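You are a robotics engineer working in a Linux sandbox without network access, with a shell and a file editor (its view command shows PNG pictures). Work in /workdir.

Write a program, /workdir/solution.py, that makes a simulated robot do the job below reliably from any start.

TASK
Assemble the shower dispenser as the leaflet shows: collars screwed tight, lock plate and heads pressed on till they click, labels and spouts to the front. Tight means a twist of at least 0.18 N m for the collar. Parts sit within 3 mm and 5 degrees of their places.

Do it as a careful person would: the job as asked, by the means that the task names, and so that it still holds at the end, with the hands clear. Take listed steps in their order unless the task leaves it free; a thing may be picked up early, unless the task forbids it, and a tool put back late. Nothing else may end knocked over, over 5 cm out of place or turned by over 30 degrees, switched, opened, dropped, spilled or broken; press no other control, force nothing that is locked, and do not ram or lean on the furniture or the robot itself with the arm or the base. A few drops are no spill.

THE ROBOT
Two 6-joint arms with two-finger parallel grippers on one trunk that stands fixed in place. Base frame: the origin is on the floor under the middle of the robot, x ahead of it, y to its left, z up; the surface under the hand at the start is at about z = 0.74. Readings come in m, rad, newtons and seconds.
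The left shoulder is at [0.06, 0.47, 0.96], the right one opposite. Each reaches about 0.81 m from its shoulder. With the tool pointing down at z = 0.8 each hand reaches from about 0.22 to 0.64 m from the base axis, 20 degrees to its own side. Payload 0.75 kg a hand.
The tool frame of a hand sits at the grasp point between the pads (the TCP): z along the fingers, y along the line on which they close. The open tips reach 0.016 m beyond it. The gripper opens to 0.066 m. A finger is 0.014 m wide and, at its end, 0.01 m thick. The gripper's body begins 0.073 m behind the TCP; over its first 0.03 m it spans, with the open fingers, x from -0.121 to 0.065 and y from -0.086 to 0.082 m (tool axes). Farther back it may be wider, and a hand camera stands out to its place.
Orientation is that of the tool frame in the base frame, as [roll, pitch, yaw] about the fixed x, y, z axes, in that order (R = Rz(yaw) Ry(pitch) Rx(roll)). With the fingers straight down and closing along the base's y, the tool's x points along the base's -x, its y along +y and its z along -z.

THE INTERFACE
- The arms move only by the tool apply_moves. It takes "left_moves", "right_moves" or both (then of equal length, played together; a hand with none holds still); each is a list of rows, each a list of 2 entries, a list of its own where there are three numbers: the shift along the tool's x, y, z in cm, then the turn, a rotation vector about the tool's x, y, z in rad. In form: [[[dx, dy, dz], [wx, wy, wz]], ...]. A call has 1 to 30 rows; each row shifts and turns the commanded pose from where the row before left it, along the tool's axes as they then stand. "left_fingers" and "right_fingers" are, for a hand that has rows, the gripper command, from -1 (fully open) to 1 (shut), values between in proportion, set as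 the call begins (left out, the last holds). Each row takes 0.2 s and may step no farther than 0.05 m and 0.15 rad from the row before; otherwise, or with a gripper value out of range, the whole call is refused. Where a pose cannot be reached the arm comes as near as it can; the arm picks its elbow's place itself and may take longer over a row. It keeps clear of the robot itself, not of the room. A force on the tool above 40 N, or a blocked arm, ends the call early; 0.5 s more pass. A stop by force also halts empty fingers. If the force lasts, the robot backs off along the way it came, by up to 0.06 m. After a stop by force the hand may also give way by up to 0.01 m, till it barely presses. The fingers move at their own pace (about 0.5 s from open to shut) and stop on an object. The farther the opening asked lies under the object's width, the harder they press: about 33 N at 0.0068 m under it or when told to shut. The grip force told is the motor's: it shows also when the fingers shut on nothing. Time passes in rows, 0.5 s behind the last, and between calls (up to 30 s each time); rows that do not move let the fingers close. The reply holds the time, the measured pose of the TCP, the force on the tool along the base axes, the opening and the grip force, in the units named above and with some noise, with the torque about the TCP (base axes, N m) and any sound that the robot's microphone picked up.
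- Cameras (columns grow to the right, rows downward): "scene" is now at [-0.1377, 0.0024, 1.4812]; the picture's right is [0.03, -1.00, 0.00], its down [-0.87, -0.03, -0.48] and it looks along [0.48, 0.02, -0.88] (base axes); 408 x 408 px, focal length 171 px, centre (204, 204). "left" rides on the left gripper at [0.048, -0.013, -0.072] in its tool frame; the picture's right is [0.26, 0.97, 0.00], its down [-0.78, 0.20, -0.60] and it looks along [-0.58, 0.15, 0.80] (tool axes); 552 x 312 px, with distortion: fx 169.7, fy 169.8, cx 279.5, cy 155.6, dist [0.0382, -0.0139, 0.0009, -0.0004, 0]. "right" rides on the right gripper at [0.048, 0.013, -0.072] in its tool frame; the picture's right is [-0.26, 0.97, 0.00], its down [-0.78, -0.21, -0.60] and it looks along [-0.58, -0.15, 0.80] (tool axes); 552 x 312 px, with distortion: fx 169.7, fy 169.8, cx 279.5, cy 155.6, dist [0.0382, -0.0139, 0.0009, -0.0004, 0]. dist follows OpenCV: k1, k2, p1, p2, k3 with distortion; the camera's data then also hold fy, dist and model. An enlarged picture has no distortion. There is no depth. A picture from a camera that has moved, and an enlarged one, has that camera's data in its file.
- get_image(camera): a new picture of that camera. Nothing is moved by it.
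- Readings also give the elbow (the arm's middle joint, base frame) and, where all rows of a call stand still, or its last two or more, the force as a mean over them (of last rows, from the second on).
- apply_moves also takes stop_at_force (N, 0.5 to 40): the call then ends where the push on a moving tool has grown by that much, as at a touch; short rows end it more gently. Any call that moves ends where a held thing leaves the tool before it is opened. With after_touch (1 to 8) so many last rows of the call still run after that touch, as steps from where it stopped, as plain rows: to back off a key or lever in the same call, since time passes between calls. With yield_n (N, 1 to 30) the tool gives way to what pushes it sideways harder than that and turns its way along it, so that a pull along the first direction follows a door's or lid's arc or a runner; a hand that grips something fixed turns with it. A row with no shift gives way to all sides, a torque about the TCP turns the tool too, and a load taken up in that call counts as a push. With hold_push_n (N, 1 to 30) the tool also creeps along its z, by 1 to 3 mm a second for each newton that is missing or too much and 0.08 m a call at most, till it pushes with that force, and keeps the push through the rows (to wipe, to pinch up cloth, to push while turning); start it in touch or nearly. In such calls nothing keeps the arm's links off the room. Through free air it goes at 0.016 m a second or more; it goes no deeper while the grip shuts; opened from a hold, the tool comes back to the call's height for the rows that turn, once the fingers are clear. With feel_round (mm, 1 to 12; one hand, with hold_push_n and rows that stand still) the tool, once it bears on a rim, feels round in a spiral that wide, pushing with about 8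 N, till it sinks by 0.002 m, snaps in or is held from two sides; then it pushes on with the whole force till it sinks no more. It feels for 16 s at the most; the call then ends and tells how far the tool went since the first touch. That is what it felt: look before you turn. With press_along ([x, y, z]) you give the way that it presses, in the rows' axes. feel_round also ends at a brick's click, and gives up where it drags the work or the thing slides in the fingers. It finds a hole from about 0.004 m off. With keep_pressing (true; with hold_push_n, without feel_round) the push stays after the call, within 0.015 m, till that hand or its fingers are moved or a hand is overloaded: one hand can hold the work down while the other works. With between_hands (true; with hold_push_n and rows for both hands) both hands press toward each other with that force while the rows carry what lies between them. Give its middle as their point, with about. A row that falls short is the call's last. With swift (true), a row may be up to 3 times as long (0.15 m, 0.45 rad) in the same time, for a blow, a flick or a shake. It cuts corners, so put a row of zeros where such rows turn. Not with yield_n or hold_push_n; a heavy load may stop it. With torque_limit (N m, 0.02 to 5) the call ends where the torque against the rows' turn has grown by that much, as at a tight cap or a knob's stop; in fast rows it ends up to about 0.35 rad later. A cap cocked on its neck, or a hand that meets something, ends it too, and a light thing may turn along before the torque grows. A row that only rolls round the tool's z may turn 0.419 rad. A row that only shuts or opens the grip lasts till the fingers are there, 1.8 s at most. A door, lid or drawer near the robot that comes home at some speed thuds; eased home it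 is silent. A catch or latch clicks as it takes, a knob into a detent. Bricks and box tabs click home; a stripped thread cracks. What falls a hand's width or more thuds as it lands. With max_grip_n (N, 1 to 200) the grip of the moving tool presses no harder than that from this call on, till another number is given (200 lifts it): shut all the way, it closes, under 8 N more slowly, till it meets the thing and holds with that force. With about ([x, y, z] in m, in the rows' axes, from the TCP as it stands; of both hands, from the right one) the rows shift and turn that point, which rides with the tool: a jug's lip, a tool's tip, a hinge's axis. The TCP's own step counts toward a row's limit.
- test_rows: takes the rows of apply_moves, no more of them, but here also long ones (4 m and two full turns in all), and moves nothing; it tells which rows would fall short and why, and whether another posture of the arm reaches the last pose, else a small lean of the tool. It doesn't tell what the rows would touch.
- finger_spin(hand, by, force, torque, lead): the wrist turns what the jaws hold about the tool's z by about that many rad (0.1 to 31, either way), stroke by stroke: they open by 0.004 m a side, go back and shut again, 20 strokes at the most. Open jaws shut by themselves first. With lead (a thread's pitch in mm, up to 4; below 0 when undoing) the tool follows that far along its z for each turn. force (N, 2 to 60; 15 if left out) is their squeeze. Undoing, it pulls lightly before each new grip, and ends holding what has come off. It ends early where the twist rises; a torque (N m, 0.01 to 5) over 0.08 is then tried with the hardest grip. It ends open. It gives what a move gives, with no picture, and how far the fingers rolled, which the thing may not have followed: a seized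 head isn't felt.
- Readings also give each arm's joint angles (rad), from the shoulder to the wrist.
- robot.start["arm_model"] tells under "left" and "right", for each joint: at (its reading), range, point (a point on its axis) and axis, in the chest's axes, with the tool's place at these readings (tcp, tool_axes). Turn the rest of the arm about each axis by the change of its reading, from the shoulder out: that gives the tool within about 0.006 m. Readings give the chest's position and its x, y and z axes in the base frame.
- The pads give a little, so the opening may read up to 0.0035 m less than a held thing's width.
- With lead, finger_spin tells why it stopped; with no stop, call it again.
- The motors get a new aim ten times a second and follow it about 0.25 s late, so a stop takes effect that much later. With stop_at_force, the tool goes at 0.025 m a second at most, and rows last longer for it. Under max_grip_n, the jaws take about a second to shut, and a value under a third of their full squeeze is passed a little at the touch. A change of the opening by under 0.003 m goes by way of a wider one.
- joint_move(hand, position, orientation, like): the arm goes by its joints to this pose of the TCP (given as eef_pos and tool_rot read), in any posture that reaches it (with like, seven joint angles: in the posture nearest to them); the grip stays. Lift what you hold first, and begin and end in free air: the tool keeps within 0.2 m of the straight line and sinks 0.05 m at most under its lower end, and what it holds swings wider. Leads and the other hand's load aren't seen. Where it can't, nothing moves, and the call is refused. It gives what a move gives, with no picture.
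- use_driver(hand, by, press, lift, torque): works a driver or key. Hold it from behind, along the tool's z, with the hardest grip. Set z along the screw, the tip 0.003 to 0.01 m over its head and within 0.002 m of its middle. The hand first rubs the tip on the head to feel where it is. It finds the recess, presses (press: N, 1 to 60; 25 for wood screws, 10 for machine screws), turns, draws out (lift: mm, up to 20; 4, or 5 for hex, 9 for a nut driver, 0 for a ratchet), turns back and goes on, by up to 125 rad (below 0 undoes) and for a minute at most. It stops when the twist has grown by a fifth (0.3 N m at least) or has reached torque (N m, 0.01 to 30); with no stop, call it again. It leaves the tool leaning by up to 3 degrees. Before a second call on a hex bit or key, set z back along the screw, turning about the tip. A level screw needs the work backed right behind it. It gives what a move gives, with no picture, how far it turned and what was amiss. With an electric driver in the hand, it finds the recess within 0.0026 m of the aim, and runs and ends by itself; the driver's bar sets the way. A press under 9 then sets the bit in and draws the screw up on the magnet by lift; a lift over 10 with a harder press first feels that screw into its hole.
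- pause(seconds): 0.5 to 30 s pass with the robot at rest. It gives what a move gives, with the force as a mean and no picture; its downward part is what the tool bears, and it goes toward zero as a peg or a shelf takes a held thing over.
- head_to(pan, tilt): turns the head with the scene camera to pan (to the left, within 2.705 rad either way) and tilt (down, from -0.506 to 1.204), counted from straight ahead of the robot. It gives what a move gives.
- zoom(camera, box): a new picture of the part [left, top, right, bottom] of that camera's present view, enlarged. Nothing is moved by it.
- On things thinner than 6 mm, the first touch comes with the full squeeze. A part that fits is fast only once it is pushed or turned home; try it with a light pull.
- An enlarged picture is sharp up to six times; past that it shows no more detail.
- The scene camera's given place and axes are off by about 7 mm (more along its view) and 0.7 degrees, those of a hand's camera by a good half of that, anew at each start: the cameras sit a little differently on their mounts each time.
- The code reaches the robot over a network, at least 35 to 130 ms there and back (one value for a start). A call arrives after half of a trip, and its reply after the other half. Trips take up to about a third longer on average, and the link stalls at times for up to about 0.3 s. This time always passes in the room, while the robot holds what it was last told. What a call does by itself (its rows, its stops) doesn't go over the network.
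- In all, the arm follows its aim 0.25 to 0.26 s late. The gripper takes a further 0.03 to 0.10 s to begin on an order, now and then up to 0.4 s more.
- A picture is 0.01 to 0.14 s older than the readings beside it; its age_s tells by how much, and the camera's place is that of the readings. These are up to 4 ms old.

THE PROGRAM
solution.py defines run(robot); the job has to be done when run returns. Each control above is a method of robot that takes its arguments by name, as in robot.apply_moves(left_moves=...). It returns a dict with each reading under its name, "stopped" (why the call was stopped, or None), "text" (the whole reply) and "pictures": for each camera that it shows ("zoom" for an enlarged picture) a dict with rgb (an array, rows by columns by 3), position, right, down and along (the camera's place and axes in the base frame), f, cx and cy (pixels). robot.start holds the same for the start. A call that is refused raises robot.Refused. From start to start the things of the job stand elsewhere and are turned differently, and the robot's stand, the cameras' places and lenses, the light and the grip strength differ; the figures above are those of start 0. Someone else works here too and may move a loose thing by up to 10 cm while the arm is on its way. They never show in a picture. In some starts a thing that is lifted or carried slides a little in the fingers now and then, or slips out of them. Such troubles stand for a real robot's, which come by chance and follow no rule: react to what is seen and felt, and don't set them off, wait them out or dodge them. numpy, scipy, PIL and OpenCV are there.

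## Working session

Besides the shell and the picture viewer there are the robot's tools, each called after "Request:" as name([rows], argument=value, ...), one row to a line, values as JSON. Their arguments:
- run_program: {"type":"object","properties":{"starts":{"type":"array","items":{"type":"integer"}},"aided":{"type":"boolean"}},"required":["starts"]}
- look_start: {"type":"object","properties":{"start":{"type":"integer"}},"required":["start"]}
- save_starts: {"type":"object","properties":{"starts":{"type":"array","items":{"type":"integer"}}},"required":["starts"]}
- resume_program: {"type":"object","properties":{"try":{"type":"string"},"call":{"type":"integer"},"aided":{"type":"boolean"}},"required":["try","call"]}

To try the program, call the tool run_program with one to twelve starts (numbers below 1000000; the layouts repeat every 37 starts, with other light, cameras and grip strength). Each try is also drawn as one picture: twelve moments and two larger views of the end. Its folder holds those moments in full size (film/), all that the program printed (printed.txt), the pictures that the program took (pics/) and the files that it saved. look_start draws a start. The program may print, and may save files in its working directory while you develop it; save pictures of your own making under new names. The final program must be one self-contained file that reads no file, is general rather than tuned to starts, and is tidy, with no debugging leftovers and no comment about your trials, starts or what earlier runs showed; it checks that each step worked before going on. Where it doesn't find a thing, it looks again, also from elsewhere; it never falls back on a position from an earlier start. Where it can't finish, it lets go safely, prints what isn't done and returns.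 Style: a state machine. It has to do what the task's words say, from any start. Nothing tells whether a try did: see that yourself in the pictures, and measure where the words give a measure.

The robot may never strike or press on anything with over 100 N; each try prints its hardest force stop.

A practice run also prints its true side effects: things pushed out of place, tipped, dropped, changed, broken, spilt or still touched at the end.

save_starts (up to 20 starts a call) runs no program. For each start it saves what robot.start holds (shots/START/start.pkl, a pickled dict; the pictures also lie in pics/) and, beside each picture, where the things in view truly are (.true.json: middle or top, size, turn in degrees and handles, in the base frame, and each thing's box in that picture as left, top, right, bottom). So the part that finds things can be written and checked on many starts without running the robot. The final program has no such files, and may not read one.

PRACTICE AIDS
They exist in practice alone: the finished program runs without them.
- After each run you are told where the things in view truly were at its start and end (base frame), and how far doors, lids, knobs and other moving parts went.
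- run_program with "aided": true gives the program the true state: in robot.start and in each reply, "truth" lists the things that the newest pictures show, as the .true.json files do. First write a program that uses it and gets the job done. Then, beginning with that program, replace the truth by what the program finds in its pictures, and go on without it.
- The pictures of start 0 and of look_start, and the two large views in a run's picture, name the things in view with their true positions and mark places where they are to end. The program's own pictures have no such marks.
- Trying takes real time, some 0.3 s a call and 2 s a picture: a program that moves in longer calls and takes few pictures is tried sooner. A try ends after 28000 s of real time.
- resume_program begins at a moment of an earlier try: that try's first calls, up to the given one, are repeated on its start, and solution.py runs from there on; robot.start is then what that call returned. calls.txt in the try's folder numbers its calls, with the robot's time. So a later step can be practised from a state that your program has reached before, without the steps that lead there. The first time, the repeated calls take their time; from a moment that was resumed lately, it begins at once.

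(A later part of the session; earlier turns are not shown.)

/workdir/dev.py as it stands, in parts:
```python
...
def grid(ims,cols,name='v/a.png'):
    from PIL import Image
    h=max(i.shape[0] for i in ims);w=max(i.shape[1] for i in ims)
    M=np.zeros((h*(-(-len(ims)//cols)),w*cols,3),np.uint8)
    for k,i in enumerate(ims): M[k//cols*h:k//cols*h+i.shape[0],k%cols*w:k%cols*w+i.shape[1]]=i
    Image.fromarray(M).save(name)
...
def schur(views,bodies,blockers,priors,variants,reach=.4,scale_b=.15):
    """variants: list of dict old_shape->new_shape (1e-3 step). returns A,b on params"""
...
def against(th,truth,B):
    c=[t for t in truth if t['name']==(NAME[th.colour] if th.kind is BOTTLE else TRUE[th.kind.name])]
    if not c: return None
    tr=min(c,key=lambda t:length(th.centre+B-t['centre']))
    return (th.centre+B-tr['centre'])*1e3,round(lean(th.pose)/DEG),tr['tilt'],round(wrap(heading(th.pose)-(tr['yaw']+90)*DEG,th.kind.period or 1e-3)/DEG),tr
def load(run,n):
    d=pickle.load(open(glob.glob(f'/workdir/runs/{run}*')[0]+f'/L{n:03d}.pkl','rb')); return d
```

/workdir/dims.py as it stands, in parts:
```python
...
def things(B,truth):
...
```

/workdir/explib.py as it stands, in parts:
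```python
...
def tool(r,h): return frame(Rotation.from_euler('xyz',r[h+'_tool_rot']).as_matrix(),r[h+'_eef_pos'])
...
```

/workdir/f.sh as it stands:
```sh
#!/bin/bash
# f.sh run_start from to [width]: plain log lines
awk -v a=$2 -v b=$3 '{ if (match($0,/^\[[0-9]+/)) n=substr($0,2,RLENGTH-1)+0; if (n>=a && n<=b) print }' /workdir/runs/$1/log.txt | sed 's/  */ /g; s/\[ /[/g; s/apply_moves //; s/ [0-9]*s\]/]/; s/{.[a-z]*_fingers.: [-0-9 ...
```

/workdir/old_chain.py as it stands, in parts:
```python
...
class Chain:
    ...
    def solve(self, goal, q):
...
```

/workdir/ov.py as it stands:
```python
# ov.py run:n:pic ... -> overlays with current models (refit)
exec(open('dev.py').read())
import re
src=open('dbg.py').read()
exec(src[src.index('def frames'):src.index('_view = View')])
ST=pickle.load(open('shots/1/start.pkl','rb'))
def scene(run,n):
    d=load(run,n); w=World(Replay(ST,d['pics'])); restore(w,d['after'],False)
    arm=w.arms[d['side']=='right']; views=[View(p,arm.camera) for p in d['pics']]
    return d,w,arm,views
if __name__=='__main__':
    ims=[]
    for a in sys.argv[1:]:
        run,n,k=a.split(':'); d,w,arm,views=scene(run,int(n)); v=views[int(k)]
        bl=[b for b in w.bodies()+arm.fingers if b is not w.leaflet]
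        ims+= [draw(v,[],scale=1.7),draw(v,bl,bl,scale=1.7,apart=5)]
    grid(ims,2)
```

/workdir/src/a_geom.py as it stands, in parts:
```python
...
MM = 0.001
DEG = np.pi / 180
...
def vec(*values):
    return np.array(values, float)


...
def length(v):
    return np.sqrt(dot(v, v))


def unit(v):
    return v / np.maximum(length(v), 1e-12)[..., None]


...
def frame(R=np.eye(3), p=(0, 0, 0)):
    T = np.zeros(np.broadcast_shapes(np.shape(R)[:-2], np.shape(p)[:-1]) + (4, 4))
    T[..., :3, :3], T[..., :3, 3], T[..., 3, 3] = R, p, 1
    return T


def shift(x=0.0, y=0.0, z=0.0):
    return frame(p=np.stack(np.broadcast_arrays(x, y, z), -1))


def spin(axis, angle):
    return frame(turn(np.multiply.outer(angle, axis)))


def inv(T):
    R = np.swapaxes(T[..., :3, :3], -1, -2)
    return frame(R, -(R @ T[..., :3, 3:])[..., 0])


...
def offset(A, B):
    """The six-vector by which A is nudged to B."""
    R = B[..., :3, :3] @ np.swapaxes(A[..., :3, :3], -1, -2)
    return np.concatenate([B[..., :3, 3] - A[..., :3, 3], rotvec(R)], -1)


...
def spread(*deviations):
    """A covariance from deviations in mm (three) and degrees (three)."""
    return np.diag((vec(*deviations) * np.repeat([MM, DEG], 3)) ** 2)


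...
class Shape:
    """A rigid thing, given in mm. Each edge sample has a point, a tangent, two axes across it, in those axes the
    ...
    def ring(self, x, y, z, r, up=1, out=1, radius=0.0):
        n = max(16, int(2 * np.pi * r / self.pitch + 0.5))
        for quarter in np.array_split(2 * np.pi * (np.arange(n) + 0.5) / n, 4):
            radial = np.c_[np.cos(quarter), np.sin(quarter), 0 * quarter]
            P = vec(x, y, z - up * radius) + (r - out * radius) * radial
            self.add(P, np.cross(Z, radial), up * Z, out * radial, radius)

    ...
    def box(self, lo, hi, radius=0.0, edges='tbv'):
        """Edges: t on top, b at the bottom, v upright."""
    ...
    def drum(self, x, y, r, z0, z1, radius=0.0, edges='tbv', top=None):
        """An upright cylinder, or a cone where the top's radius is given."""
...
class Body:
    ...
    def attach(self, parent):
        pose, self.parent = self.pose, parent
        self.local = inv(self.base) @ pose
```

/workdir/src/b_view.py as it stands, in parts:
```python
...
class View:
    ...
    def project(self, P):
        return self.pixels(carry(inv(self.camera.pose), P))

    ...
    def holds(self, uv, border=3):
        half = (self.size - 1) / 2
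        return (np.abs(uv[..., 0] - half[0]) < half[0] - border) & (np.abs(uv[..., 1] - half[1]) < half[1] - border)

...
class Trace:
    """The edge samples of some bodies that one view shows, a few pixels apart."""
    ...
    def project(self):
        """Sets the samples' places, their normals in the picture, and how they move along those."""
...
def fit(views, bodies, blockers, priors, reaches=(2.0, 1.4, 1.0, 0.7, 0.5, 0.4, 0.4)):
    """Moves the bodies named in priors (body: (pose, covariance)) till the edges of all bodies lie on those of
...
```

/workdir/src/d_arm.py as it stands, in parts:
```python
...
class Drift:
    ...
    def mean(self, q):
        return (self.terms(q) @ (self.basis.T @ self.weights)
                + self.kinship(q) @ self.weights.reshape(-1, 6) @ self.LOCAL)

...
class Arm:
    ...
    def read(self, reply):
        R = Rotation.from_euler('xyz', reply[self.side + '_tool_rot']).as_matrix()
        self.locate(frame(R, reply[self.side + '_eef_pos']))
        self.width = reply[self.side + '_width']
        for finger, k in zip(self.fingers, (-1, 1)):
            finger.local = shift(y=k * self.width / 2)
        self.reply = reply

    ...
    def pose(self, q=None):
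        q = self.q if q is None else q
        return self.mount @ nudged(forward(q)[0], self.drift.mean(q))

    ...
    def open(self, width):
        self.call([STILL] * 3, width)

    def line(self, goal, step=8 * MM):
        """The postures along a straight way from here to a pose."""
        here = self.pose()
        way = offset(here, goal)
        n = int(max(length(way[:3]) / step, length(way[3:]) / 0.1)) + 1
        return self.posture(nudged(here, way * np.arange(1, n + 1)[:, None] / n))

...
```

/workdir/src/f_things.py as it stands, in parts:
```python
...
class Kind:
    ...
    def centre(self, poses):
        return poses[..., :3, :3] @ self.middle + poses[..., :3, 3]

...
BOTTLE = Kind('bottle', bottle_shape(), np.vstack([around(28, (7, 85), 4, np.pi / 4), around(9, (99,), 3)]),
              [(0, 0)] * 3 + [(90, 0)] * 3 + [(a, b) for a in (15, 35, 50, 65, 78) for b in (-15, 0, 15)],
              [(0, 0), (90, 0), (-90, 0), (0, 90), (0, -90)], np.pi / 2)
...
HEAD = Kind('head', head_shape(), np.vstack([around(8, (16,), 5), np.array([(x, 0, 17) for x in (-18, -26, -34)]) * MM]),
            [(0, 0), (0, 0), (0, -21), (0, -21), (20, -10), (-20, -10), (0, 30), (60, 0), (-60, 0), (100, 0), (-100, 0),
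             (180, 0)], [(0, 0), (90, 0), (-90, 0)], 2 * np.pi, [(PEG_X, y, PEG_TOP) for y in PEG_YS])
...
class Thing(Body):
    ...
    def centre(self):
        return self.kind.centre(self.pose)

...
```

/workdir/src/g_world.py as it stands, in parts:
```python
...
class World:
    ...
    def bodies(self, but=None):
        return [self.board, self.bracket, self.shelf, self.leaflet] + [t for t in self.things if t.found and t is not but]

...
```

View /workdir/v/a.png

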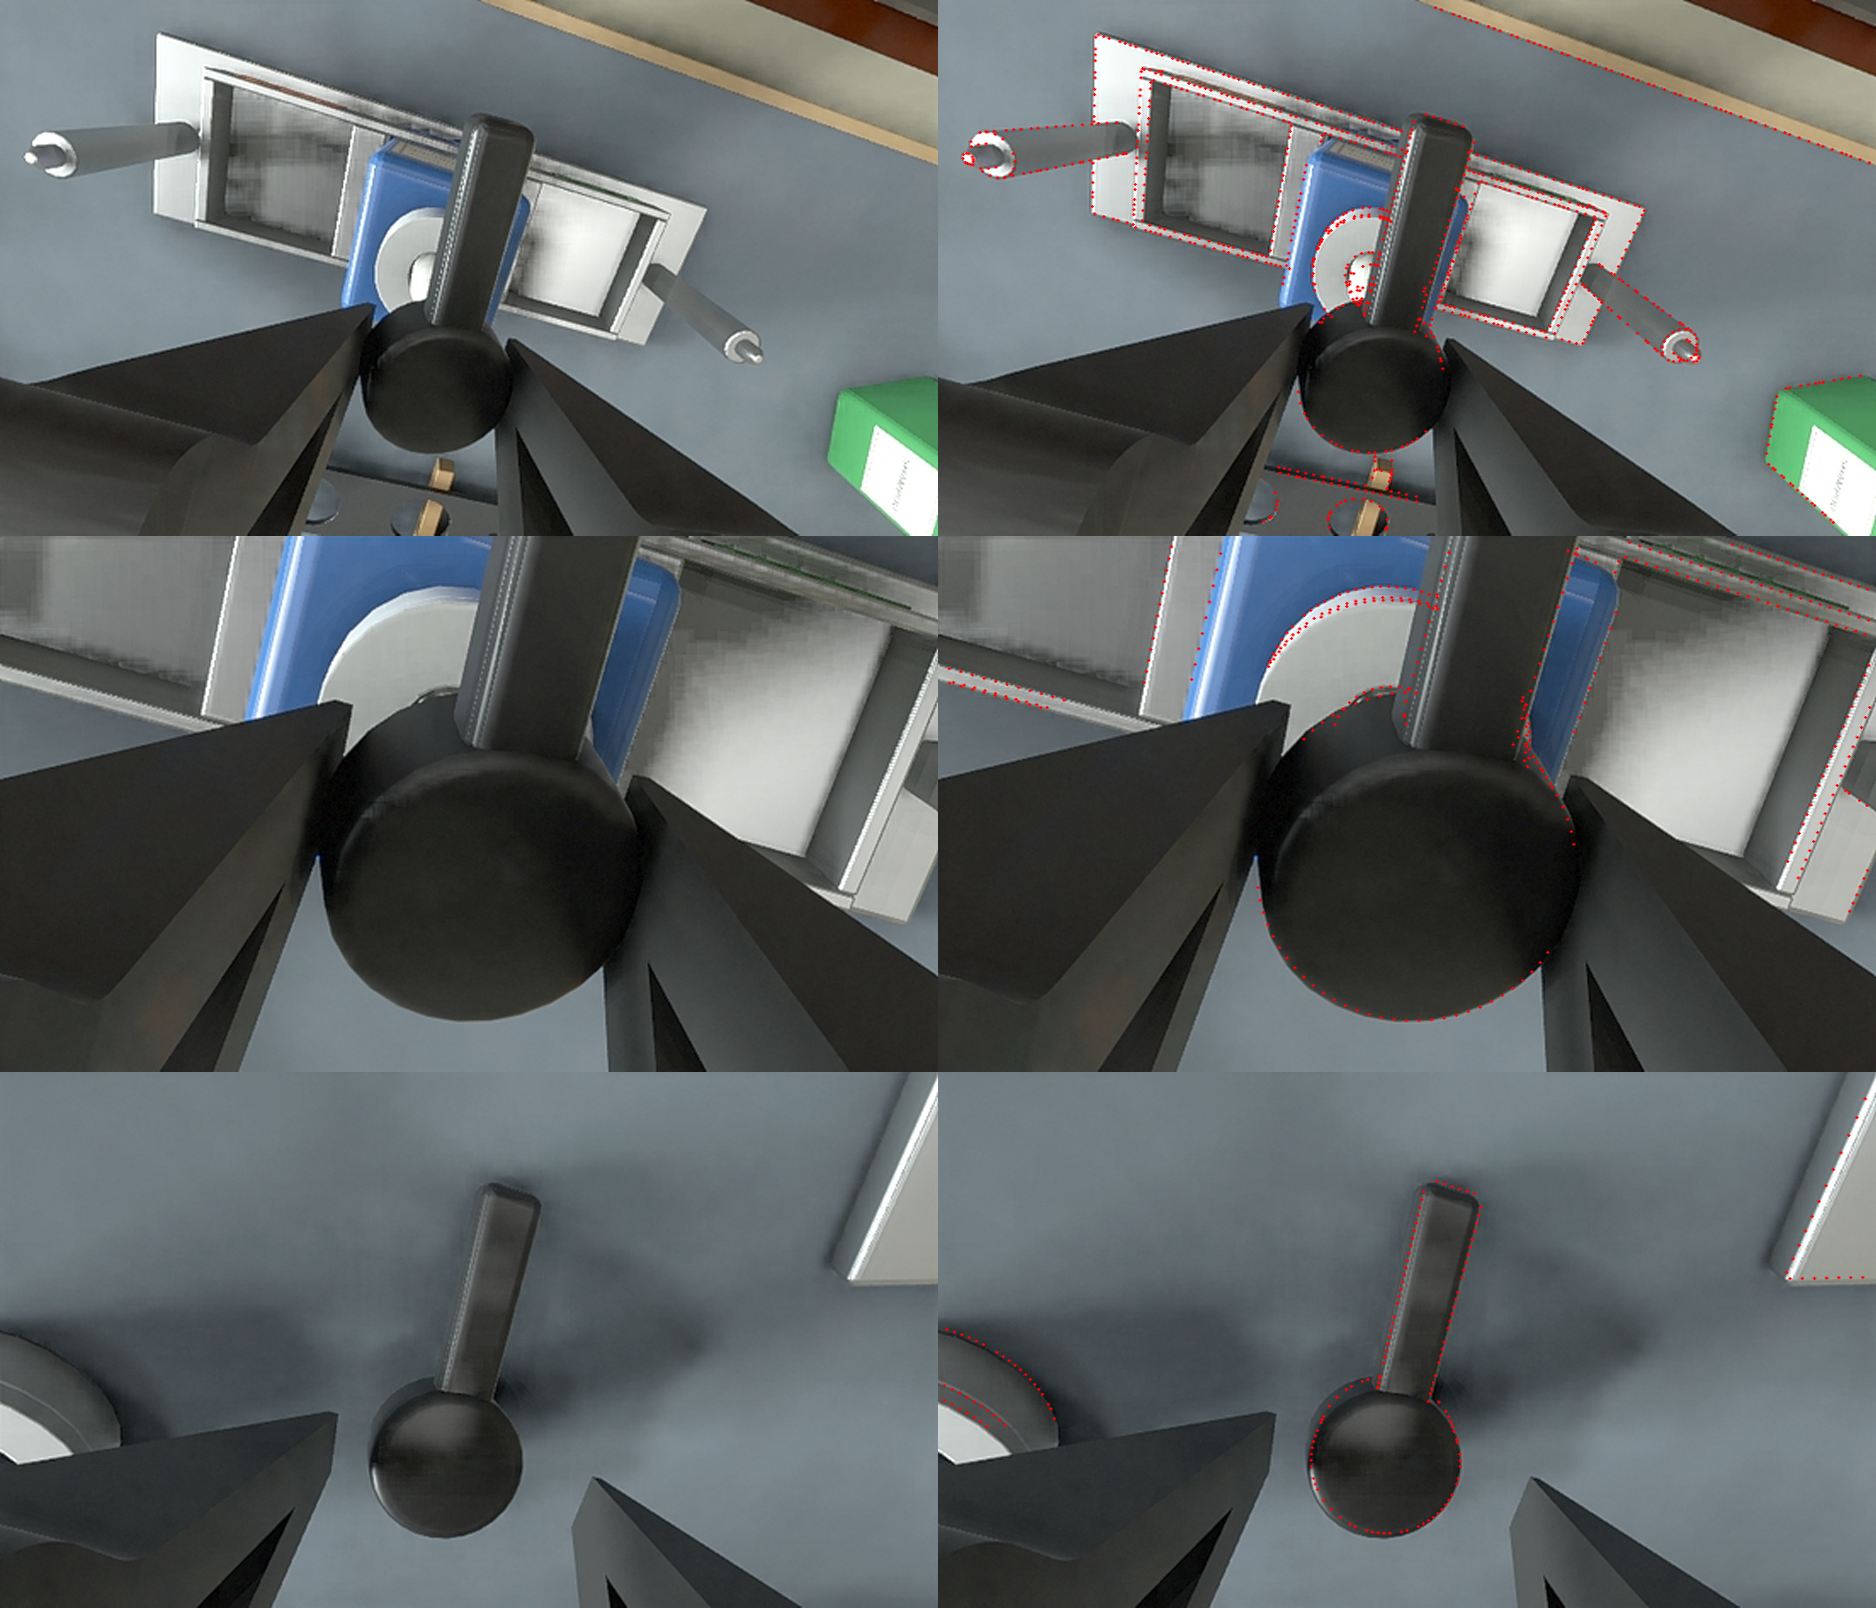

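```bash
cd /workdir && cat dev.py | head -80 && cat > hv.py <<'EOF'
# list looks by how well they show a head from the side
exec(open('ov.py').read().split("if __name__")[0])
out=[]
for f in sorted(glob.glob('runs/02[67]*/L*.pkl')):
    d=pickle.load(open(f,'rb'))
    run=f.split('/')[1]; n=int(f[-7:-4])
    d,w,arm,views=scene(run,n)
    for t in w.things:
        if t.kind is HEAD and t.found:
            r=against(t,d['truth'],d['B'])
            if r is None or length(r[0])>5: continue
            for k,v in enumerate(views):
                s=v.camera.pose[:3,3]-t.centre
                if v.holds(v.project(t.centre),15):
                    e=unit(s)@t.pose[:3,:3]
                    out.append((v.f[0]/length(s)*MM,run,n,k,w.things.index(t),e.round(2),t.held))
pickle.dump(out,open('HV.pkl','wb'))
print(len(out))
for o in sorted([o for o in out if o[5][2]<0.6],key=lambda o:-o[0])[:15]: print(o)
EOF
python hv.py; ls runs/026_start4/L* | wc -l
```

```text
import glob,pickle,time,sys,os
for f in sorted(glob.glob('/workdir/src/[a-y]_*.py')): exec(compile(open(f).read(),f,'exec'))
np.set_printoptions(precision=2,suppress=True,linewidth=180)
U=np.repeat([1e3,1/DEG],3)
def draw(view,bodies,blockers=None,scale=2,gamma=0.7,apart=3,im=None,color=(255,0,0)):
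    if im is None: im=cv2.resize((255*(view.rgb/255.)**gamma).astype(np.uint8),None,fx=scale,fy=scale,interpolation=cv2.INTER_CUBIC)
    if not bodies: return im
    t=Trace(view,bodies,bodies if blockers is None else blockers,apart)
    if t.count:
        t.project()
        for u,v in (t.uv+0.5)*scale-0.5: cv2.circle(im,(int(round(u*16)),int(round(v*16))),14,color,-1,cv2.LINE_AA,4)
    return im
def grid(ims,cols,name='v/a.png'):
    from PIL import Image
    h=max(i.shape[0] for i in ims);w=max(i.shape[1] for i in ims)
    M=np.zeros((h*(-(-len(ims)//cols)),w*cols,3),np.uint8)
    for k,i in enumerate(ims): M[k//cols*h:k//cols*h+i.shape[0],k%cols*w:k%cols*w+i.shape[1]]=i
    Image.fromarray(M).save(name)
SURVEY=[f'runs/012_start{s}' for s in(37,38,39,40)]+[f'runs/013_start{s}' for s in(43,45,46,48,52,54,55,58,61,64,65,70)]
def schur(views,bodies,blockers,priors,variants,reach=.4,scale_b=.15):
    """variants: list of dict old_shape->new_shape (1e-3 step). returns A,b on params"""
    n=6*len(priors); m=len(variants); A=np.zeros((n+m,n+m)); b=np.zeros(n+m)
    if n:
        A[:n,:n]=block_diag(*[np.linalg.inv(c) for _,c in priors.values()])
        b[:n]=A[:n,:n]@np.concatenate([offset(body.local,p) for body,(p,_) in priors.items()])
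    for tr in trace_all(views,bodies,blockers):
        tr.project(); scale=length(tr.pull)*MM; window=np.clip(reach*(scale+1.5),1.3,9)
        off,clear=tr.view.find_edges(tr.uv,tr.normal,window); w=clear/(1+(2*off/window)**2)**2
        w/=.4**2+np.bincount(tr.edge,w)[tr.edge]*(.2**2+(scale_b*scale)**2)
        cols=[]
        for var in variants:
            old=[x.shape for x in bodies]
            if not any(s in var for s in old): cols.append(np.zeros(tr.count)); continue
            for x in bodies: x.shape=var.get(x.shape,x.shape)
            cols.append(np.sum((tr.points()[0]-tr.P)*tr.pull,1)/1e-2)
            for x,s in zip(bodies,old): x.shape=s
        J=np.hstack([tr.jacobian(x) for x in priors]+[np.array(cols).T]); A+=J.T@(J*w[:,None]); b+=J.T@(w*off)
    if not n: return A,b
    K=np.linalg.solve(A[:n,:n],A[:n,n:]).T
    return A[n:,n:]-K@A[:n,n:],b[n:]-K@b[:n]
class Replay:
    """serves saved pictures; zooms are cut from the best saved picture"""
    def __init__(self,start,pics): self.start=start; self.pics=pics
    def get_image(self,camera): return {'pictures':{camera:self.pics[0]}}
    def zoom(self,camera,box):
        w=View(self.pics[0],Body()); W,H=w.size.astype(int); k=W/(box[2]-box[0])
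        p=dict(self.pics[0]); p.pop('dist',None); p.pop('fy',None); p['f']=w.f[0]*k; p['cx']=(p['cx']-box[0])*k; p['cy']=(p['cy']-box[1])*k
        z=View(p,Body()); v,u=np.mgrid[:H,:W]; rays=z.rays(np.c_[u.ravel(),v.ravel()]); out=np.zeros((H*W,3),np.uint8)
        for q in sorted(self.pics,key=lambda q:q['f']):
            s=View(q,Body()); uv=s.pixels(rays); ok=s.holds(uv,0); out[ok]=sample(s.rgb,uv)[ok]
        p['rgb']=out.reshape(H,W,3); return {'pictures':{'zoom':p}}
NAME={'green':'shampoo bottle','blue':'conditioner bottle','orange':'body wash bottle'}
TRUE={'pump':'pump','collar':'collar','head':'pump head','plate':'lock plate','leaflet':'leaflet'}
def against(th,truth,B):
    c=[t for t in truth if t['name']==(NAME[th.colour] if th.kind is BOTTLE else TRUE[th.kind.name])]
    if not c: return None
    tr=min(c,key=lambda t:length(th.centre+B-t['centre']))
    return (th.centre+B-tr['centre'])*1e3,round(lean(th.pose)/DEG),tr['tilt'],round(wrap(heading(th.pose)-(tr['yaw']+90)*DEG,th.kind.period or 1e-3)/DEG),tr
def load(run,n):
    d=pickle.load(open(glob.glob(f'/workdir/runs/{run}*')[0]+f'/L{n:03d}.pkl','rb')); return d
391
(np.float64(5.713540019099541), '027_start11', 48, 1, 12, array([-0.09, -0.92, -0.39]), False)
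(np.float64(5.596774017914208), '027_start11', 47, 1, 12, array([-0.04, -0.96, -0.29]), False)
(np.float64(3.73297163303286), '027_start11', 45, 1, 11, array([-0.8 ,  0.26,  0.54]), False)
(np.float64(3.149964274288997), '027_start11', 42, 1, 12, array([ 0.22, -0.92, -0.33]), False)
(np.float64(2.5417155227247092), '027_start11', 34, 1, 10, array([-0.26, -0.93,  0.26]), False)
(np.float64(2.403570348780373), '027_start11', 33, 1, 10, array([-0.26, -0.92,  0.27]), False)
(np.float64(2.0230818371714165), '027_start11', 34, 1, 11, array([-0.79,  0.51,  0.34]), False)
(np.float64(1.9155732020586755), '027_start11', 33, 1, 11, array([-0.79,  0.51,  0.34]), False)
(np.float64(1.663386071781081), '027_start11', 48, 0, 12, array([-0.09, -0.92, -0.39]), False)
(np.float64(1.3434237166888554), '027_start11', 26, 1, 11, array([0.83, 0.22, 0.52]), False)
(np.float64(1.2807073231392136), '027_start11', 47, 0, 12, array([-0.04, -0.96, -0.29]), False)
(np.float64(1.2778466278577059), '027_start11', 39, 1, 10, array([-0.67,  0.54,  0.51]), False)
(np.float64(1.2434262324885852), '027_start11', 42, 0, 12, array([ 0.22, -0.92, -0.33]), False)
(np.float64(0.9737436234324615), '027_start8', 4, 1, 11, array([-0.53,  0.64,  0.56]), False)
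(np.float64(0.9618520796330734), '027_start24', 37, 0, 12, array([-0.89,  0.14,  0.43]), False)
0ls: cannot access 'runs/026_start4/L*': No such file or directory
```

```bash
cd /workdir && cat > crop.py <<'EOF'
# crop.py run:n:pic:thing ... -> crops round a thing, plain and overlaid
exec(open('ov.py').read().split("if __name__")[0])
def crop(v,t,bl,size=420,r=.036):
    c=v.project(t.centre); px=r*v.f[0]/length(v.camera.pose[:3,3]-t.centre); s=size/(2*px)
    M=np.array([[s,0,size/2-s*c[0]],[0,s,size/2-s*c[1]]])
    im=cv2.warpAffine((255*(v.rgb/255.)**.55).astype(np.uint8),M,(size,size),flags=cv2.INTER_CUBIC); im2=im.copy()
    tr=Trace(v,[t],bl,max(1,int(6/s)))
    if tr.count:
        tr.project()
        for u,w_ in tr.uv@M[:,:2].T+M[:,2]: cv2.circle(im2,(int(u*16),int(w_*16)),14,(255,0,0),-1,cv2.LINE_AA,4)
    return [im,im2]
if __name__=='__main__':
    ims=[]
    for a in sys.argv[1:]:
        run,n,k,i=a.split(':'); d,w,arm,views=scene(run,int(n))
        ims+=crop(views[int(k)],w.things[int(i)],w.bodies()+arm.fingers)
    grid(ims,4)
EOF
python crop.py 027_start11:48:1:12 027_start11:45:1:11 027_start11:34:1:10 027_start11:34:1:11
```

```text
(no output)
```

View /workdir/v/a.png

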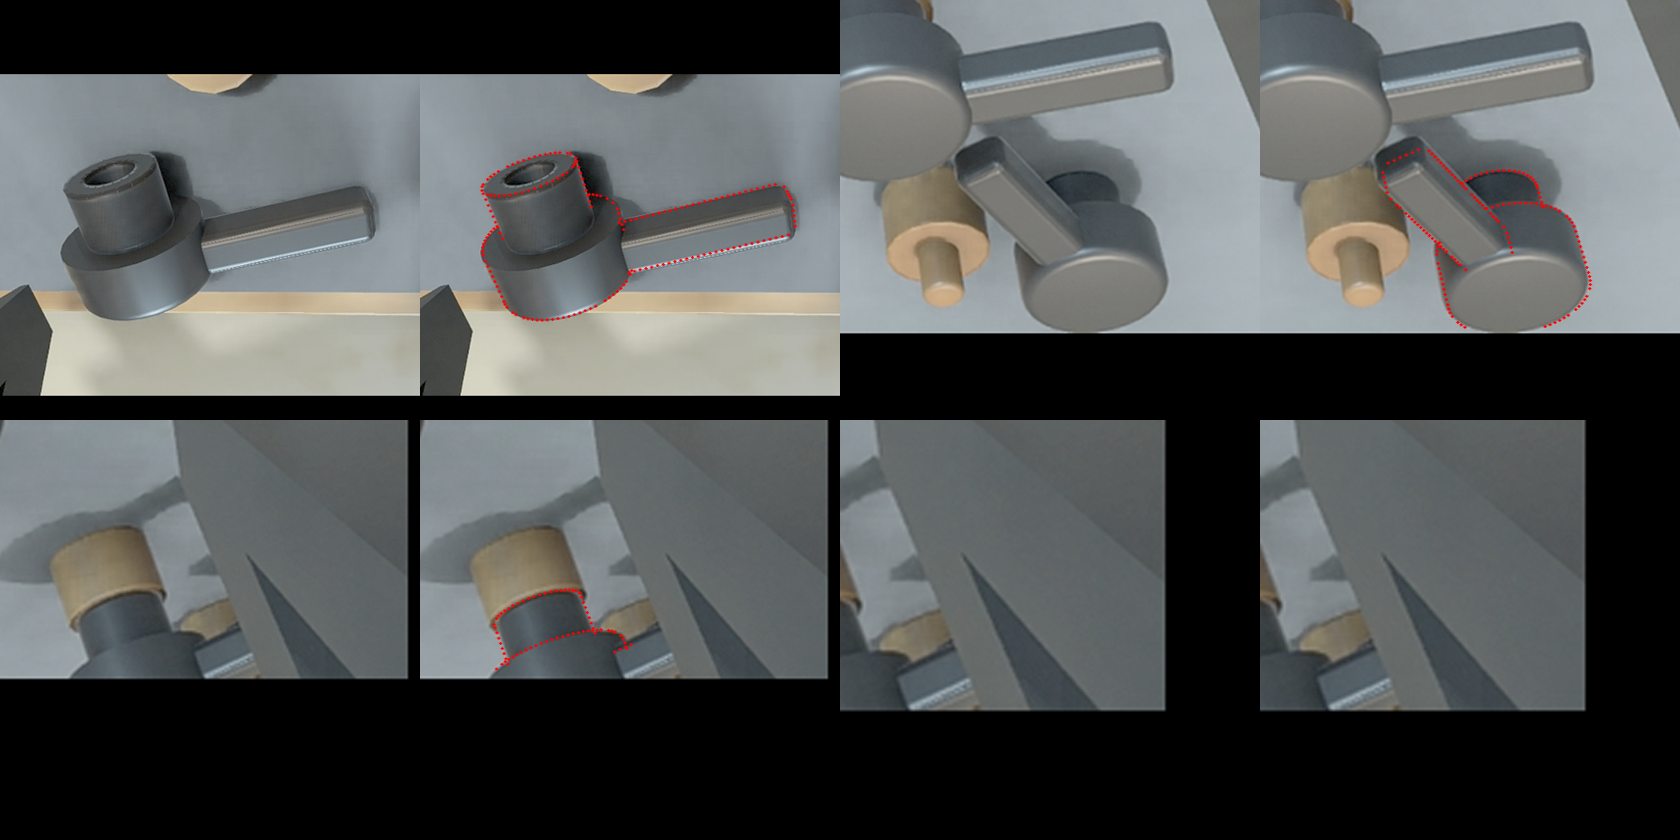

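```bash
cd /workdir && cat > shh.py <<'EOF'
exec(open('ov.py').read().split("if __name__")[0])
P0=dict(hr=12.4,hz=10,hq=1.4,hb=7.6,hw=4,h0=13.2,h1=19.8,hl=40,hs=1.2,hi=4.1)
def mk(p):
    s=Shape(1.0); s.drum(0,0,p['hr'],p['hz'],21,radius=p['hq'],edges='t')
    s.ring(0,0,p['hz'],p['hr'],-1)
    for side in (1,-1): s.line((0,0,10),(0,0,19.6),radius=p['hr'],side=side)
    s.drum(0,0,p['hb'],0,p['hz'],edges='bv'); s.ring(0,0,0,p['hi'],-1,-1); s.box((-p['hl'],-p['hw'],p['h0']),(-10,p['hw'],p['h1']),radius=p['hs'])
    return s
HV=pickle.load(open('HV.pkl','rb')); looks=sorted({(o[1],o[2]) for o in HV if o[0]>2})
print(len(looks)); p=dict(P0)
if os.path.exists('SH2.pkl'): p.update(pickle.load(open('SH2.pkl','rb')))
for it in range(int(sys.argv[1])):
    base=mk(p); names=list(p); variants=[]; sg={}
    for k in names:
        for e in (.01,-.01):
            v=mk(dict(p,**{k:p[k]+e})); sg[k]=np.sign(e)
            if len(v.table)==len(base.table): break
        variants.append({base:v})
    A=np.eye(len(p))/1.0**2; b=np.array([P0[k]-p[k] for k in names])*1.0; res=[]
    for run,n in looks:
        d,w,arm,views=scene(run,n)
        priors={arm.tool:(arm.tool.local,spread(3,3,3,1,1,1))}; bodies=[w.board,w.bracket]
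        priors[w.bracket]=w.bracket.local,spread(2,2,.01,.01,.01,1)
        tb=[t for t in d['truth'] if t['name']=='dispenser parts board']
        B=d['B'] if not tb else vec(*(vec(*tb[0]['centre'][:2])-(.07,0)),.75)
        if length(B-d['B'])>4*MM: continue
        for t in w.things: t.attach(None)
        hs=[]
        for t in w.things:
            r=against(t,d['truth'],B)
            if t.found and r is not None and length(r[0])<5.5 and t.kind in (HEAD,BOTTLE):
                bodies.append(t); T=frame(p=-r[0]*MM)@t.local; s=.3 if r[2]==0 else 5
                if t.kind is HEAD:
                    t.shape=base; c=t.kind.centre(T); yaw=(r[4]['yaw']+90)*DEG
                    if r[2]==0: T=frame(p=c)@spin(Z,yaw)@shift(13.75*MM,0,-10.5*MM)
                    elif r[2]<45:
                        T=min([frame(p=c)@spin(Z,yaw)@spin(Y,k*r[2]*DEG)@shift(13.75*MM,0,-10.5*MM) for k in (1,-1)],key=lambda Q:length(offset(Q,t.local)[3:])); s=1.5 if r[2]>5 else 3
                    t.local=T; hs.append((t,T,r[2]))
                    priors[t]=T,spread(.7,.7,.35,s*(1+(r[2]>0)),s,1 if r[2]<45 else 5)
                else: priors[t]=T,spread(.6,.6,.3,s,s,2)
        bl=[w.board,w.bracket]+[t for t in w.things if t.found]+arm.fingers
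        fit(views,bodies,bl,priors,(1.5,1,.7,.5,.4,.4))
        a_,b_=schur(views,bodies,bl,priors,variants); g=np.array([sg[k] for k in names]); A+=a_*np.outer(g,g); b+=b_*g
        res+=[offset(T,t.local)*U for t,T,_ in hs]
    st=np.linalg.solve(A,b); sd=np.sqrt(np.diag(np.linalg.inv(A)))
    for k,x in zip(names,st): p[k]=round(p[k]+1.5*x,3)+1e-4
    print(it,' '.join('%s %.2f(%.2f)'%(k,p[k],s) for k,s in zip(names,sd)),np.mean(res,0),np.std(res,0),flush=True)
    pickle.dump(p,open('SH2.pkl','wb'))
EOF
time python shh.py 5
```

```text
59
0 hr 12.26(0.02) hz 9.95(0.05) hq 1.34(0.10) hb 7.67(0.03) hw 3.97(0.02) h0 13.19(0.09) h1 19.53(0.09) hl 39.69(0.05) hs 0.54(0.14) hi 4.02(0.10) [-0.03  0.09 -0.04  0.08 -0.04  0.01] [0.37 0.4  0.19 1.21 1.2  0.54]
1 hr 12.25(0.02) hz 9.96(0.05) hq 1.44(0.10) hb 7.72(0.03) hw 3.99(0.02) h0 13.13(0.09) h1 19.34(0.09) hl 39.57(0.05) hs 0.18(0.14) hi 3.95(0.10) [-0.02  0.09  0.    0.12 -0.02  0.01] [0.36 0.4  0.18 1.23 1.08 0.55]
2 hr 12.27(0.02) hz 9.96(0.05) hq 1.63(0.10) hb 7.74(0.03) hw 4.01(0.02) h0 13.09(0.09) h1 19.33(0.09) hl 39.54(0.05) hs 0.09(0.14) hi 3.86(0.10) [-0.02  0.09  0.02  0.15 -0.06  0.  ] [0.35 0.42 0.19 1.17 1.11 0.56]
3 hr 12.28(0.02) hz 9.97(0.05) hq 1.71(0.10) hb 7.74(0.03) hw 4.03(0.02) h0 13.07(0.09) h1 19.38(0.09) hl 39.53(0.05) hs 0.15(0.14) hi 3.85(0.09) [-0.02  0.09  0.02  0.16 -0.05 -0.  ] [0.36 0.43 0.19 1.16 1.08 0.57]
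4 hr 12.28(0.02) hz 9.98(0.05) hq 1.70(0.10) hb 7.74(0.03) hw 4.06(0.02) h0 13.02(0.09) h1 19.43(0.09) hl 39.56(0.05) hs 0.27(0.14) hi 3.83(0.09) [-0.01  0.09  0.02  0.18 -0.06 -0.  ] [0.36 0.43 0.19 1.14 1.09 0.56]
real	2m23.787s
user	3m12.614s
sys	0m1.327s
```

```bash
cd /workdir && cat > shv.py <<'EOF'
exec(open('shh.py').read().split("HV=pickle")[0])
HV=pickle.load(open('HV.pkl','rb')); looks=sorted({(o[1],o[2],o[4]) for o in HV if o[6]})
F=pickle.load(open('SH2.pkl','rb'))
variants={'old':HEAD.shape,'fit':mk(F),'round':mk(dict(F,hs=1.2,hl=40,h1=20,h0=13,hw=4.1)),'r4':mk(dict(F,hs=1.2,hl=40,h1=20,h0=13,hw=4.25))}
for run,n,i in looks:
    line='%s %d'%(run[4:],n)
    for name,shape in variants.items():
        d,w,arm,views=scene(run,n); t=w.things[i]; t.shape=shape; bl=w.bodies()+arm.fingers
        cov=spread(2,.7,2,2,8,3); st=t.local
        for _ in range(2): c=fit(views,[t],bl,{t:(st,cov)})[t]
        r=against(t,d['truth'],d['B'])
        if name=='old': line+=' spout %+.1f true tilt %2d'%(-t.local[0,0],r[2])
        line+=' | %s z%+.1f p%+5.1f'%(name,r[0][2],np.arcsin(t.pose[0,2])/DEG)
        if name=='fit': line+=' r%+4.1f sd%.1f'%(np.arcsin(t.pose[1,2])/DEG,np.sqrt(c[4,4])/DEG)
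    print(line)
EOF
time python shv.py
```

```text
start11 51 spout -0.8 true tilt 10 | old z+2.4 p -7.8 | fit z+0.3 p -5.4 r-0.6 sd0.9 | round z+0.3 p -5.3 | r4 z+0.4 p -5.4
start11 52 spout -0.8 true tilt  7 | old z+3.1 p -8.1 | fit z+1.2 p -5.0 r+0.6 sd0.8 | round z+1.2 p -5.0 | r4 z+1.2 p -5.0
start17 30 spout +0.7 true tilt  7 | old z-0.6 p -0.8 | fit z-0.3 p -0.7 r-5.1 sd1.0 | round z-0.5 p -1.8 | r4 z-0.5 p -1.9
start17 31 spout +0.7 true tilt  8 | old z+2.3 p +1.7 | fit z+0.5 p +1.7 r-5.9 sd0.9 | round z+0.4 p +1.4 | r4 z+0.4 p +1.3
start17 32 spout +0.7 true tilt  3 | old z+3.0 p +1.3 | fit z+1.0 p -0.0 r-1.8 sd0.9 | round z+1.4 p +1.0 | r4 z+1.2 p +0.4
start17 33 spout +0.7 true tilt  4 | old z+0.8 p -3.1 | fit z+0.0 p -1.2 r-3.4 sd0.9 | round z-0.1 p -1.8 | r4 z-0.2 p -2.0
start17 34 spout +0.7 true tilt  1 | old z+1.8 p -1.3 | fit z+1.0 p +0.6 r-1.0 sd1.0 | round z+0.9 p +0.4 | r4 z+0.7 p -0.1
start17 35 spout +0.7 true tilt  2 | old z-0.9 p -0.9 | fit z-2.8 p -1.9 r-1.5 sd1.0 | round z-2.6 p -1.1 | r4 z-3.5 p -3.4
start17 36 spout +0.7 true tilt  2 | old z+2.0 p -1.5 | fit z+0.0 p -2.3 r-1.8 sd1.0 | round z-0.0 p -2.2 | r4 z-0.4 p -3.3
start17 37 spout +0.7 true tilt  2 | old z+1.9 p -1.7 | fit z-0.0 p -2.8 r-1.8 sd1.0 | round z+0.0 p -2.3 | r4 z-0.3 p -3.5
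start24 32 spout +0.8 true tilt  4 | old z+1.7 p +4.5 | fit z+1.5 p +1.8 r-13.5 sd0.9 | round z+1.2 p +2.3 | r4 z+1.1 p +2.3
start24 33 spout +0.8 true tilt 12 | old z+0.7 p -0.1 | fit z+0.9 p -3.7 r-1.4 sd1.0 | round z+0.5 p -2.0 | r4 z+0.3 p -2.6
start24 38 spout +1.0 true tilt 14 | old z+0.1 p +8.7 | fit z+0.3 p +7.7 r+5.5 sd1.0 | round z-0.2 p +8.0 | r4 z-0.0 p +8.3
start24 39 spout +1.0 true tilt 12 | old z+0.6 p +6.5 | fit z+0.7 p +4.9 r+6.4 sd0.9 | round z+0.7 p +6.1 | r4 z+0.6 p +6.0
start24 40 spout +1.0 true tilt 11 | old z-2.2 p -9.5 | fit z-3.8 p-10.2 r+1.1 sd1.8 | round z-3.9 p -8.5 | r4 z-4.0 p -9.2
start24 41 spout +1.0 true tilt 15 | old z-2.9 p -0.1 | fit z-3.8 p -0.1 r-0.6 sd1.5 | round z-4.3 p -0.1 | r4 z-4.5 p -1.5
start24 42 spout +1.0 true tilt 12 | old z-1.4 p -1.1 | fit z-3.2 p +0.8 r-3.1 sd1.8 | round z-3.2 p -0.5 | r4 z-3.1 p -1.4
start24 43 spout +1.0 true tilt 15 | old z-0.1 p +1.9 | fit z-1.9 p +3.9 r-0.2 sd1.8 | round z-1.9 p +2.1 | r4 z-2.0 p +1.2
start24 44 spout +1.0 true tilt 14 | old z-0.4 p +1.1 | fit z-2.1 p +3.3 r+0.0 sd1.8 | round z-2.4 p +2.1 | r4 z-2.2 p +0.9
start24 45 spout +1.0 true tilt 14 | old z-0.2 p +1.1 | fit z-1.7 p +3.7 r+0.5 sd1.9 | round z-2.1 p +2.9 | r4 z-2.1 p +0.9
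start24 46 spout +1.0 true tilt 14 | old z-0.6 p +0.6 | fit z-2.4 p +2.0 r+0.5 sd1.7 | round z-2.4 p +0.6 | r4 z-2.4 p -0.0
start24 47 spout +1.0 true tilt 10 | old z+0.5 p +1.2 | fit z-1.0 p +4.6 r+0.4 sd2.0 | round z-1.2 p +4.2 | r4 z-1.3 p +5.3
start24 48 spout +1.0 true tilt 10 | old z+1.5 p+11.6 | fit z-1.1 p +2.8 r+1.2 sd1.9 | round z-1.2 p +1.8 | r4 z-1.2 p +4.3
start24 49 spout +1.0 true tilt  9 | old z+0.5 p +1.4 | fit z-1.2 p +2.9 r+1.1 sd1.9 | round z-1.4 p +2.3 | r4 z-1.4 p +4.3
start24 50 spout +1.0 true tilt 10 | old z+1.9 p +8.3 | fit z-0.8 p +3.0 r+1.4 sd1.8 | round z-0.8 p +3.5 | r4 z-1.1 p +3.9
start24 51 spout +1.0 true tilt  9 | old z+2.0 p+14.2 | fit z-2.2 p -1.0 r+0.3 sd2.0 | round z-2.7 p -0.8 | r4 z-1.2 p +5.6
start24 52 spout +1.0 true tilt  6 | old z+2.9 p+13.1 | fit z-2.2 p -4.7 r+0.4 sd1.7 | round z-1.2 p +1.7 | r4 z-1.8 p -0.4
start24 53 spout +1.0 true tilt  4 | old z+3.9 p+13.9 | fit z+4.2 p+14.5 r-1.1 sd0.8 | round z+2.9 p+12.6 | r4 z+3.6 p+14.2
start24 56 spout +1.0 true tilt  5 | old z+1.3 p +6.8 | fit z+0.6 p +5.8 r+1.2 sd0.6 | round z+0.7 p +6.3 | r4 z+0.3 p +5.8
start24 57 spout +1.0 true tilt  4 | old z+2.0 p +1.5 | fit z+1.3 p +0.5 r+0.4 sd0.6 | round z+1.2 p +0.6 | r4 z+1.0 p +0.4
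start24 58 spout +1.0 true tilt  5 | old z+1.0 p +0.1 | fit z+0.4 p -0.9 r+1.3 sd0.6 | round z+0.7 p -0.2 | r4 z+0.0 p -1.1
start8 30 spout -1.0 true tilt  2 | old z+1.4 p -4.0 | fit z+0.5 p -2.0 r+3.3 sd0.6 | round z+0.2 p -2.6 | r4 z+0.1 p -2.7
start8 31 spout -1.0 true tilt  3 | old z+1.3 p +0.0 | fit z+0.4 p +2.0 r+1.3 sd0.6 | round z+0.2 p +1.3 | r4 z+0.1 p +1.3
start8 32 spout -1.0 true tilt  3 | old z+1.3 p -0.6 | fit z+0.5 p +1.3 r+0.7 sd0.7 | round z+0.2 p +0.6 | r4 z+0.2 p +0.6
start8 33 spout -1.0 true tilt  4 | old z+0.9 p +0.3 | fit z+0.1 p +2.2 r+0.9 sd0.7 | round z-0.1 p +1.5 | r4 z-0.2 p +1.6
start8 34 spout -1.0 true tilt  3 | old z+0.7 p -0.2 | fit z-0.1 p +1.9 r-0.9 sd0.6 | round z-0.4 p +1.2 | r4 z-0.4 p +1.2
start8 35 spout -1.0 true tilt  4 | old z+0.3 p +0.1 | fit z-0.5 p +2.0 r-0.1 sd0.7 | round z-0.7 p +1.3 | r4 z-0.8 p +1.4
start8 36 spout -1.0 true tilt  3 | old z+1.0 p -0.7 | fit z+0.2 p +1.3 r-0.6 sd0.6 | round z-0.1 p +0.6 | r4 z-0.1 p +0.6
real	0m48.198s
user	0m45.752s
sys	0m0.762s
```

```bash
cd /workdir && ./f.sh 027_start8 250 400 200 | grep -v "^\[[0-9]*\] [lr] [0-9]* F" | tail -22; ls runs/027_start8; grep -h "head cr" runs/026_start*/log.txt | grep "TRUE c\[ *-1[0-9]\. .* 14[5-7]\.\]" | sed 's/.*TRUE//; s/err.*//; s/  */ /g' | uniq -c | head -20
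```

```text
[250] settle True [-0.7 -0.6 -4. -0.4 -0. 0.5] -> [-0.4 -0.1 1.2 -0. 0.2 0.2]
[251] glide True [-0.4 -0.1 -6. -0. 0.2 0.2] -> [0.5 -0.2 1.2 -0.1 -0.2 -0. ]
[252] glide True [0.5 -0.2 -6. -0.1 -0.2 -0. ] -> [-1.1 -1.3 -6.1 -0.4 0.3 -0.1]
[253] glide True [-1.1 -1.3 -8. -0.4 0.3 -0.1] -> [-2.1 -1.3 -6.2 -0.6 0.8 -0.3]
[255] LOOK 36 right tool [1.3 -63.5 159.7] moved [0.3 0.3 0.1 -0. -0. 0.1] board 0.73 494 br [0. -0.8 0. ]
[255] head cr 0.79 c[-9.5 -63.3 151. ] yaw 0.5 lean 0.9 TRUE c[-9. -63. 150.] yaw 1.0 tilt 3 err [-0.5 -0.3 1. ] inhand [-2.6 0.9 18.9 17.1 -3.1 -54.6]
[255] pump cr 0.00 c[2.1 -65.7 85.8] yaw 57.8 lean 0.8 TRUE c[3. -63. 87.] yaw 60.0 tilt 2 err [-0.9 -2.7 -1.2] 
[256] press [-1.1 -1.6 -2.6 -0.4 0.2 -0.3] F [-4.6 -6.8 8.2] clicks 1
[259] glide True [-13.8 -2.8 42.7 0. 0. 0. ] -> [0.9 0.7 1.2 -0.1 0. -0.1]
[261] RELOCATED head [-0.7 0.5 -1.4 -3.7 -0.6 -0.8]
[261] LOOK 37 right tool [-13.6 -68.5 199.2] moved [0.8 0. 0.2 0. 0.1 -0. ] board 0.75 541 br [0.2 -0.6 0. ]
[261] head cr 0.87 c[-13.5 -64.9 147.9] yaw 0.1 lean 3.8 TRUE c[-14. -64. 146.] yaw 1.0 tilt 2 err [0.5 -0.9 1.9] 
[261] STATE finish head
[263] END real 700 cpu 59
L001.pkl
L002.pkl
L003.pkl
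L004.pkl
L005.pkl
L006.pkl
L007.pkl
L008.pkl
L009.pkl
L010.pkl
L011.pkl
L012.pkl
L013.pkl
L014.pkl
L015.pkl
L016.pkl
L017.pkl
L018.pkl
L019.pkl
L020.pkl
L021.pkl
L022.pkl
L023.pkl
L024.pkl
L025.pkl
L026.pkl
L027.pkl
L028.pkl
L029.pkl
L030.pkl
L031.pkl
L032.pkl
L033.pkl
L034.pkl
L035.pkl
L036.pkl
L037.pkl
P0257.pkl
calls.txt
film
film.png
log.txt
pics
printed.txt
solution.py
```

```bash
cd /workdir && grep -n "MOVE\|TROUBLE\|STATE" runs/027_start11/log.txt | sed 's/  */ /g' | cut -c1-220 | awk -F'[][ ]' '$2>=230' | head -50
```

```text
324:[237 306s] STATE take 
325:[237 306s] MOVE cost 4.09 right head STAGE from [ 141.6 -373. 19. ] z [ 0.2 0.5 -0.8] x [-0.4 -0.7 -0.6] to [ -69.1 -184. 21.1] z [-0.2 0.4 -0.9] x [-0.4 0.8 0.5] w 24.0
333:[244 325s] STATE survey head
341:[252 334s] STATE search head
344:[255 348s] STATE search head
347:[258 353s] STATE inspect head
349:[259 358s] STATE check head
355:[263 358s] STATE survey head
363:[271 367s] STATE search head
367:[275 381s] STATE inspect head
369:[276 386s] STATE check head
373:[278 386s] STATE take 
374:[278 386s] MOVE cost 4.45 right head STAGE from [ 134.2 -357.4 25.8] z [ 0.2 -0.4 -0.9] x [ 1. -0.1 0.3] to [ -71.5 -188.2 21.1] z [-0.2 0.4 -0.9] x [ 0.4 -0.8 -0.5] w 24.0
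382:[284 407s] STATE inspect head
384:[285 415s] STATE check head
387:[287 415s] STATE inspect head
389:[288 420s] STATE check head
393:[290 420s] STATE inspect head
395:[291 425s] STATE check head
398:[293 425s] STATE inspect head
400:[294 432s] STATE check head
404:[296 432s] STATE take 
405:[296 432s] MOVE cost 7.09 right head head on the pump in the blue bottle from [ 158.2 -368.6 17.4] z [-0.2 0. -1. ] x [-0.1 1. 0.1] to [-12.7 -9. 150.3] z [ 0. 1. -0.] x [-0. -0. -1.] w 52.00000000000001
427:[311 454s] TROUBLE Trouble('the head did not come into the fingers')
428:[311 454s] STATE recover head
432:[313 458s] STATE survey head
442:[323 464s] STATE take 
443:[323 464s] MOVE cost 3.10 right head STAGE from [ 128. -216.4 26.4] z [-0. 0.3 -1. ] x [-0.9 0.5 0.1] to [ -75. -190.8 21.9] z [ 0.1 0.1 -1. ] x [-0.8 -0.6 -0.2] w 24.0
468:[341 506s] STATE carry head
472:[344 511s] TROUBLE Trouble('the right camera does not show the board and the bracket where they were')
473:[344 511s] STATE recover head
476:[345 513s] STATE survey head
484:[353 520s] STATE carry head
488:[356 536s] TROUBLE Trouble('the right camera does not show the board and the bracket where they were')
489:[356 536s] STATE give_up head
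```

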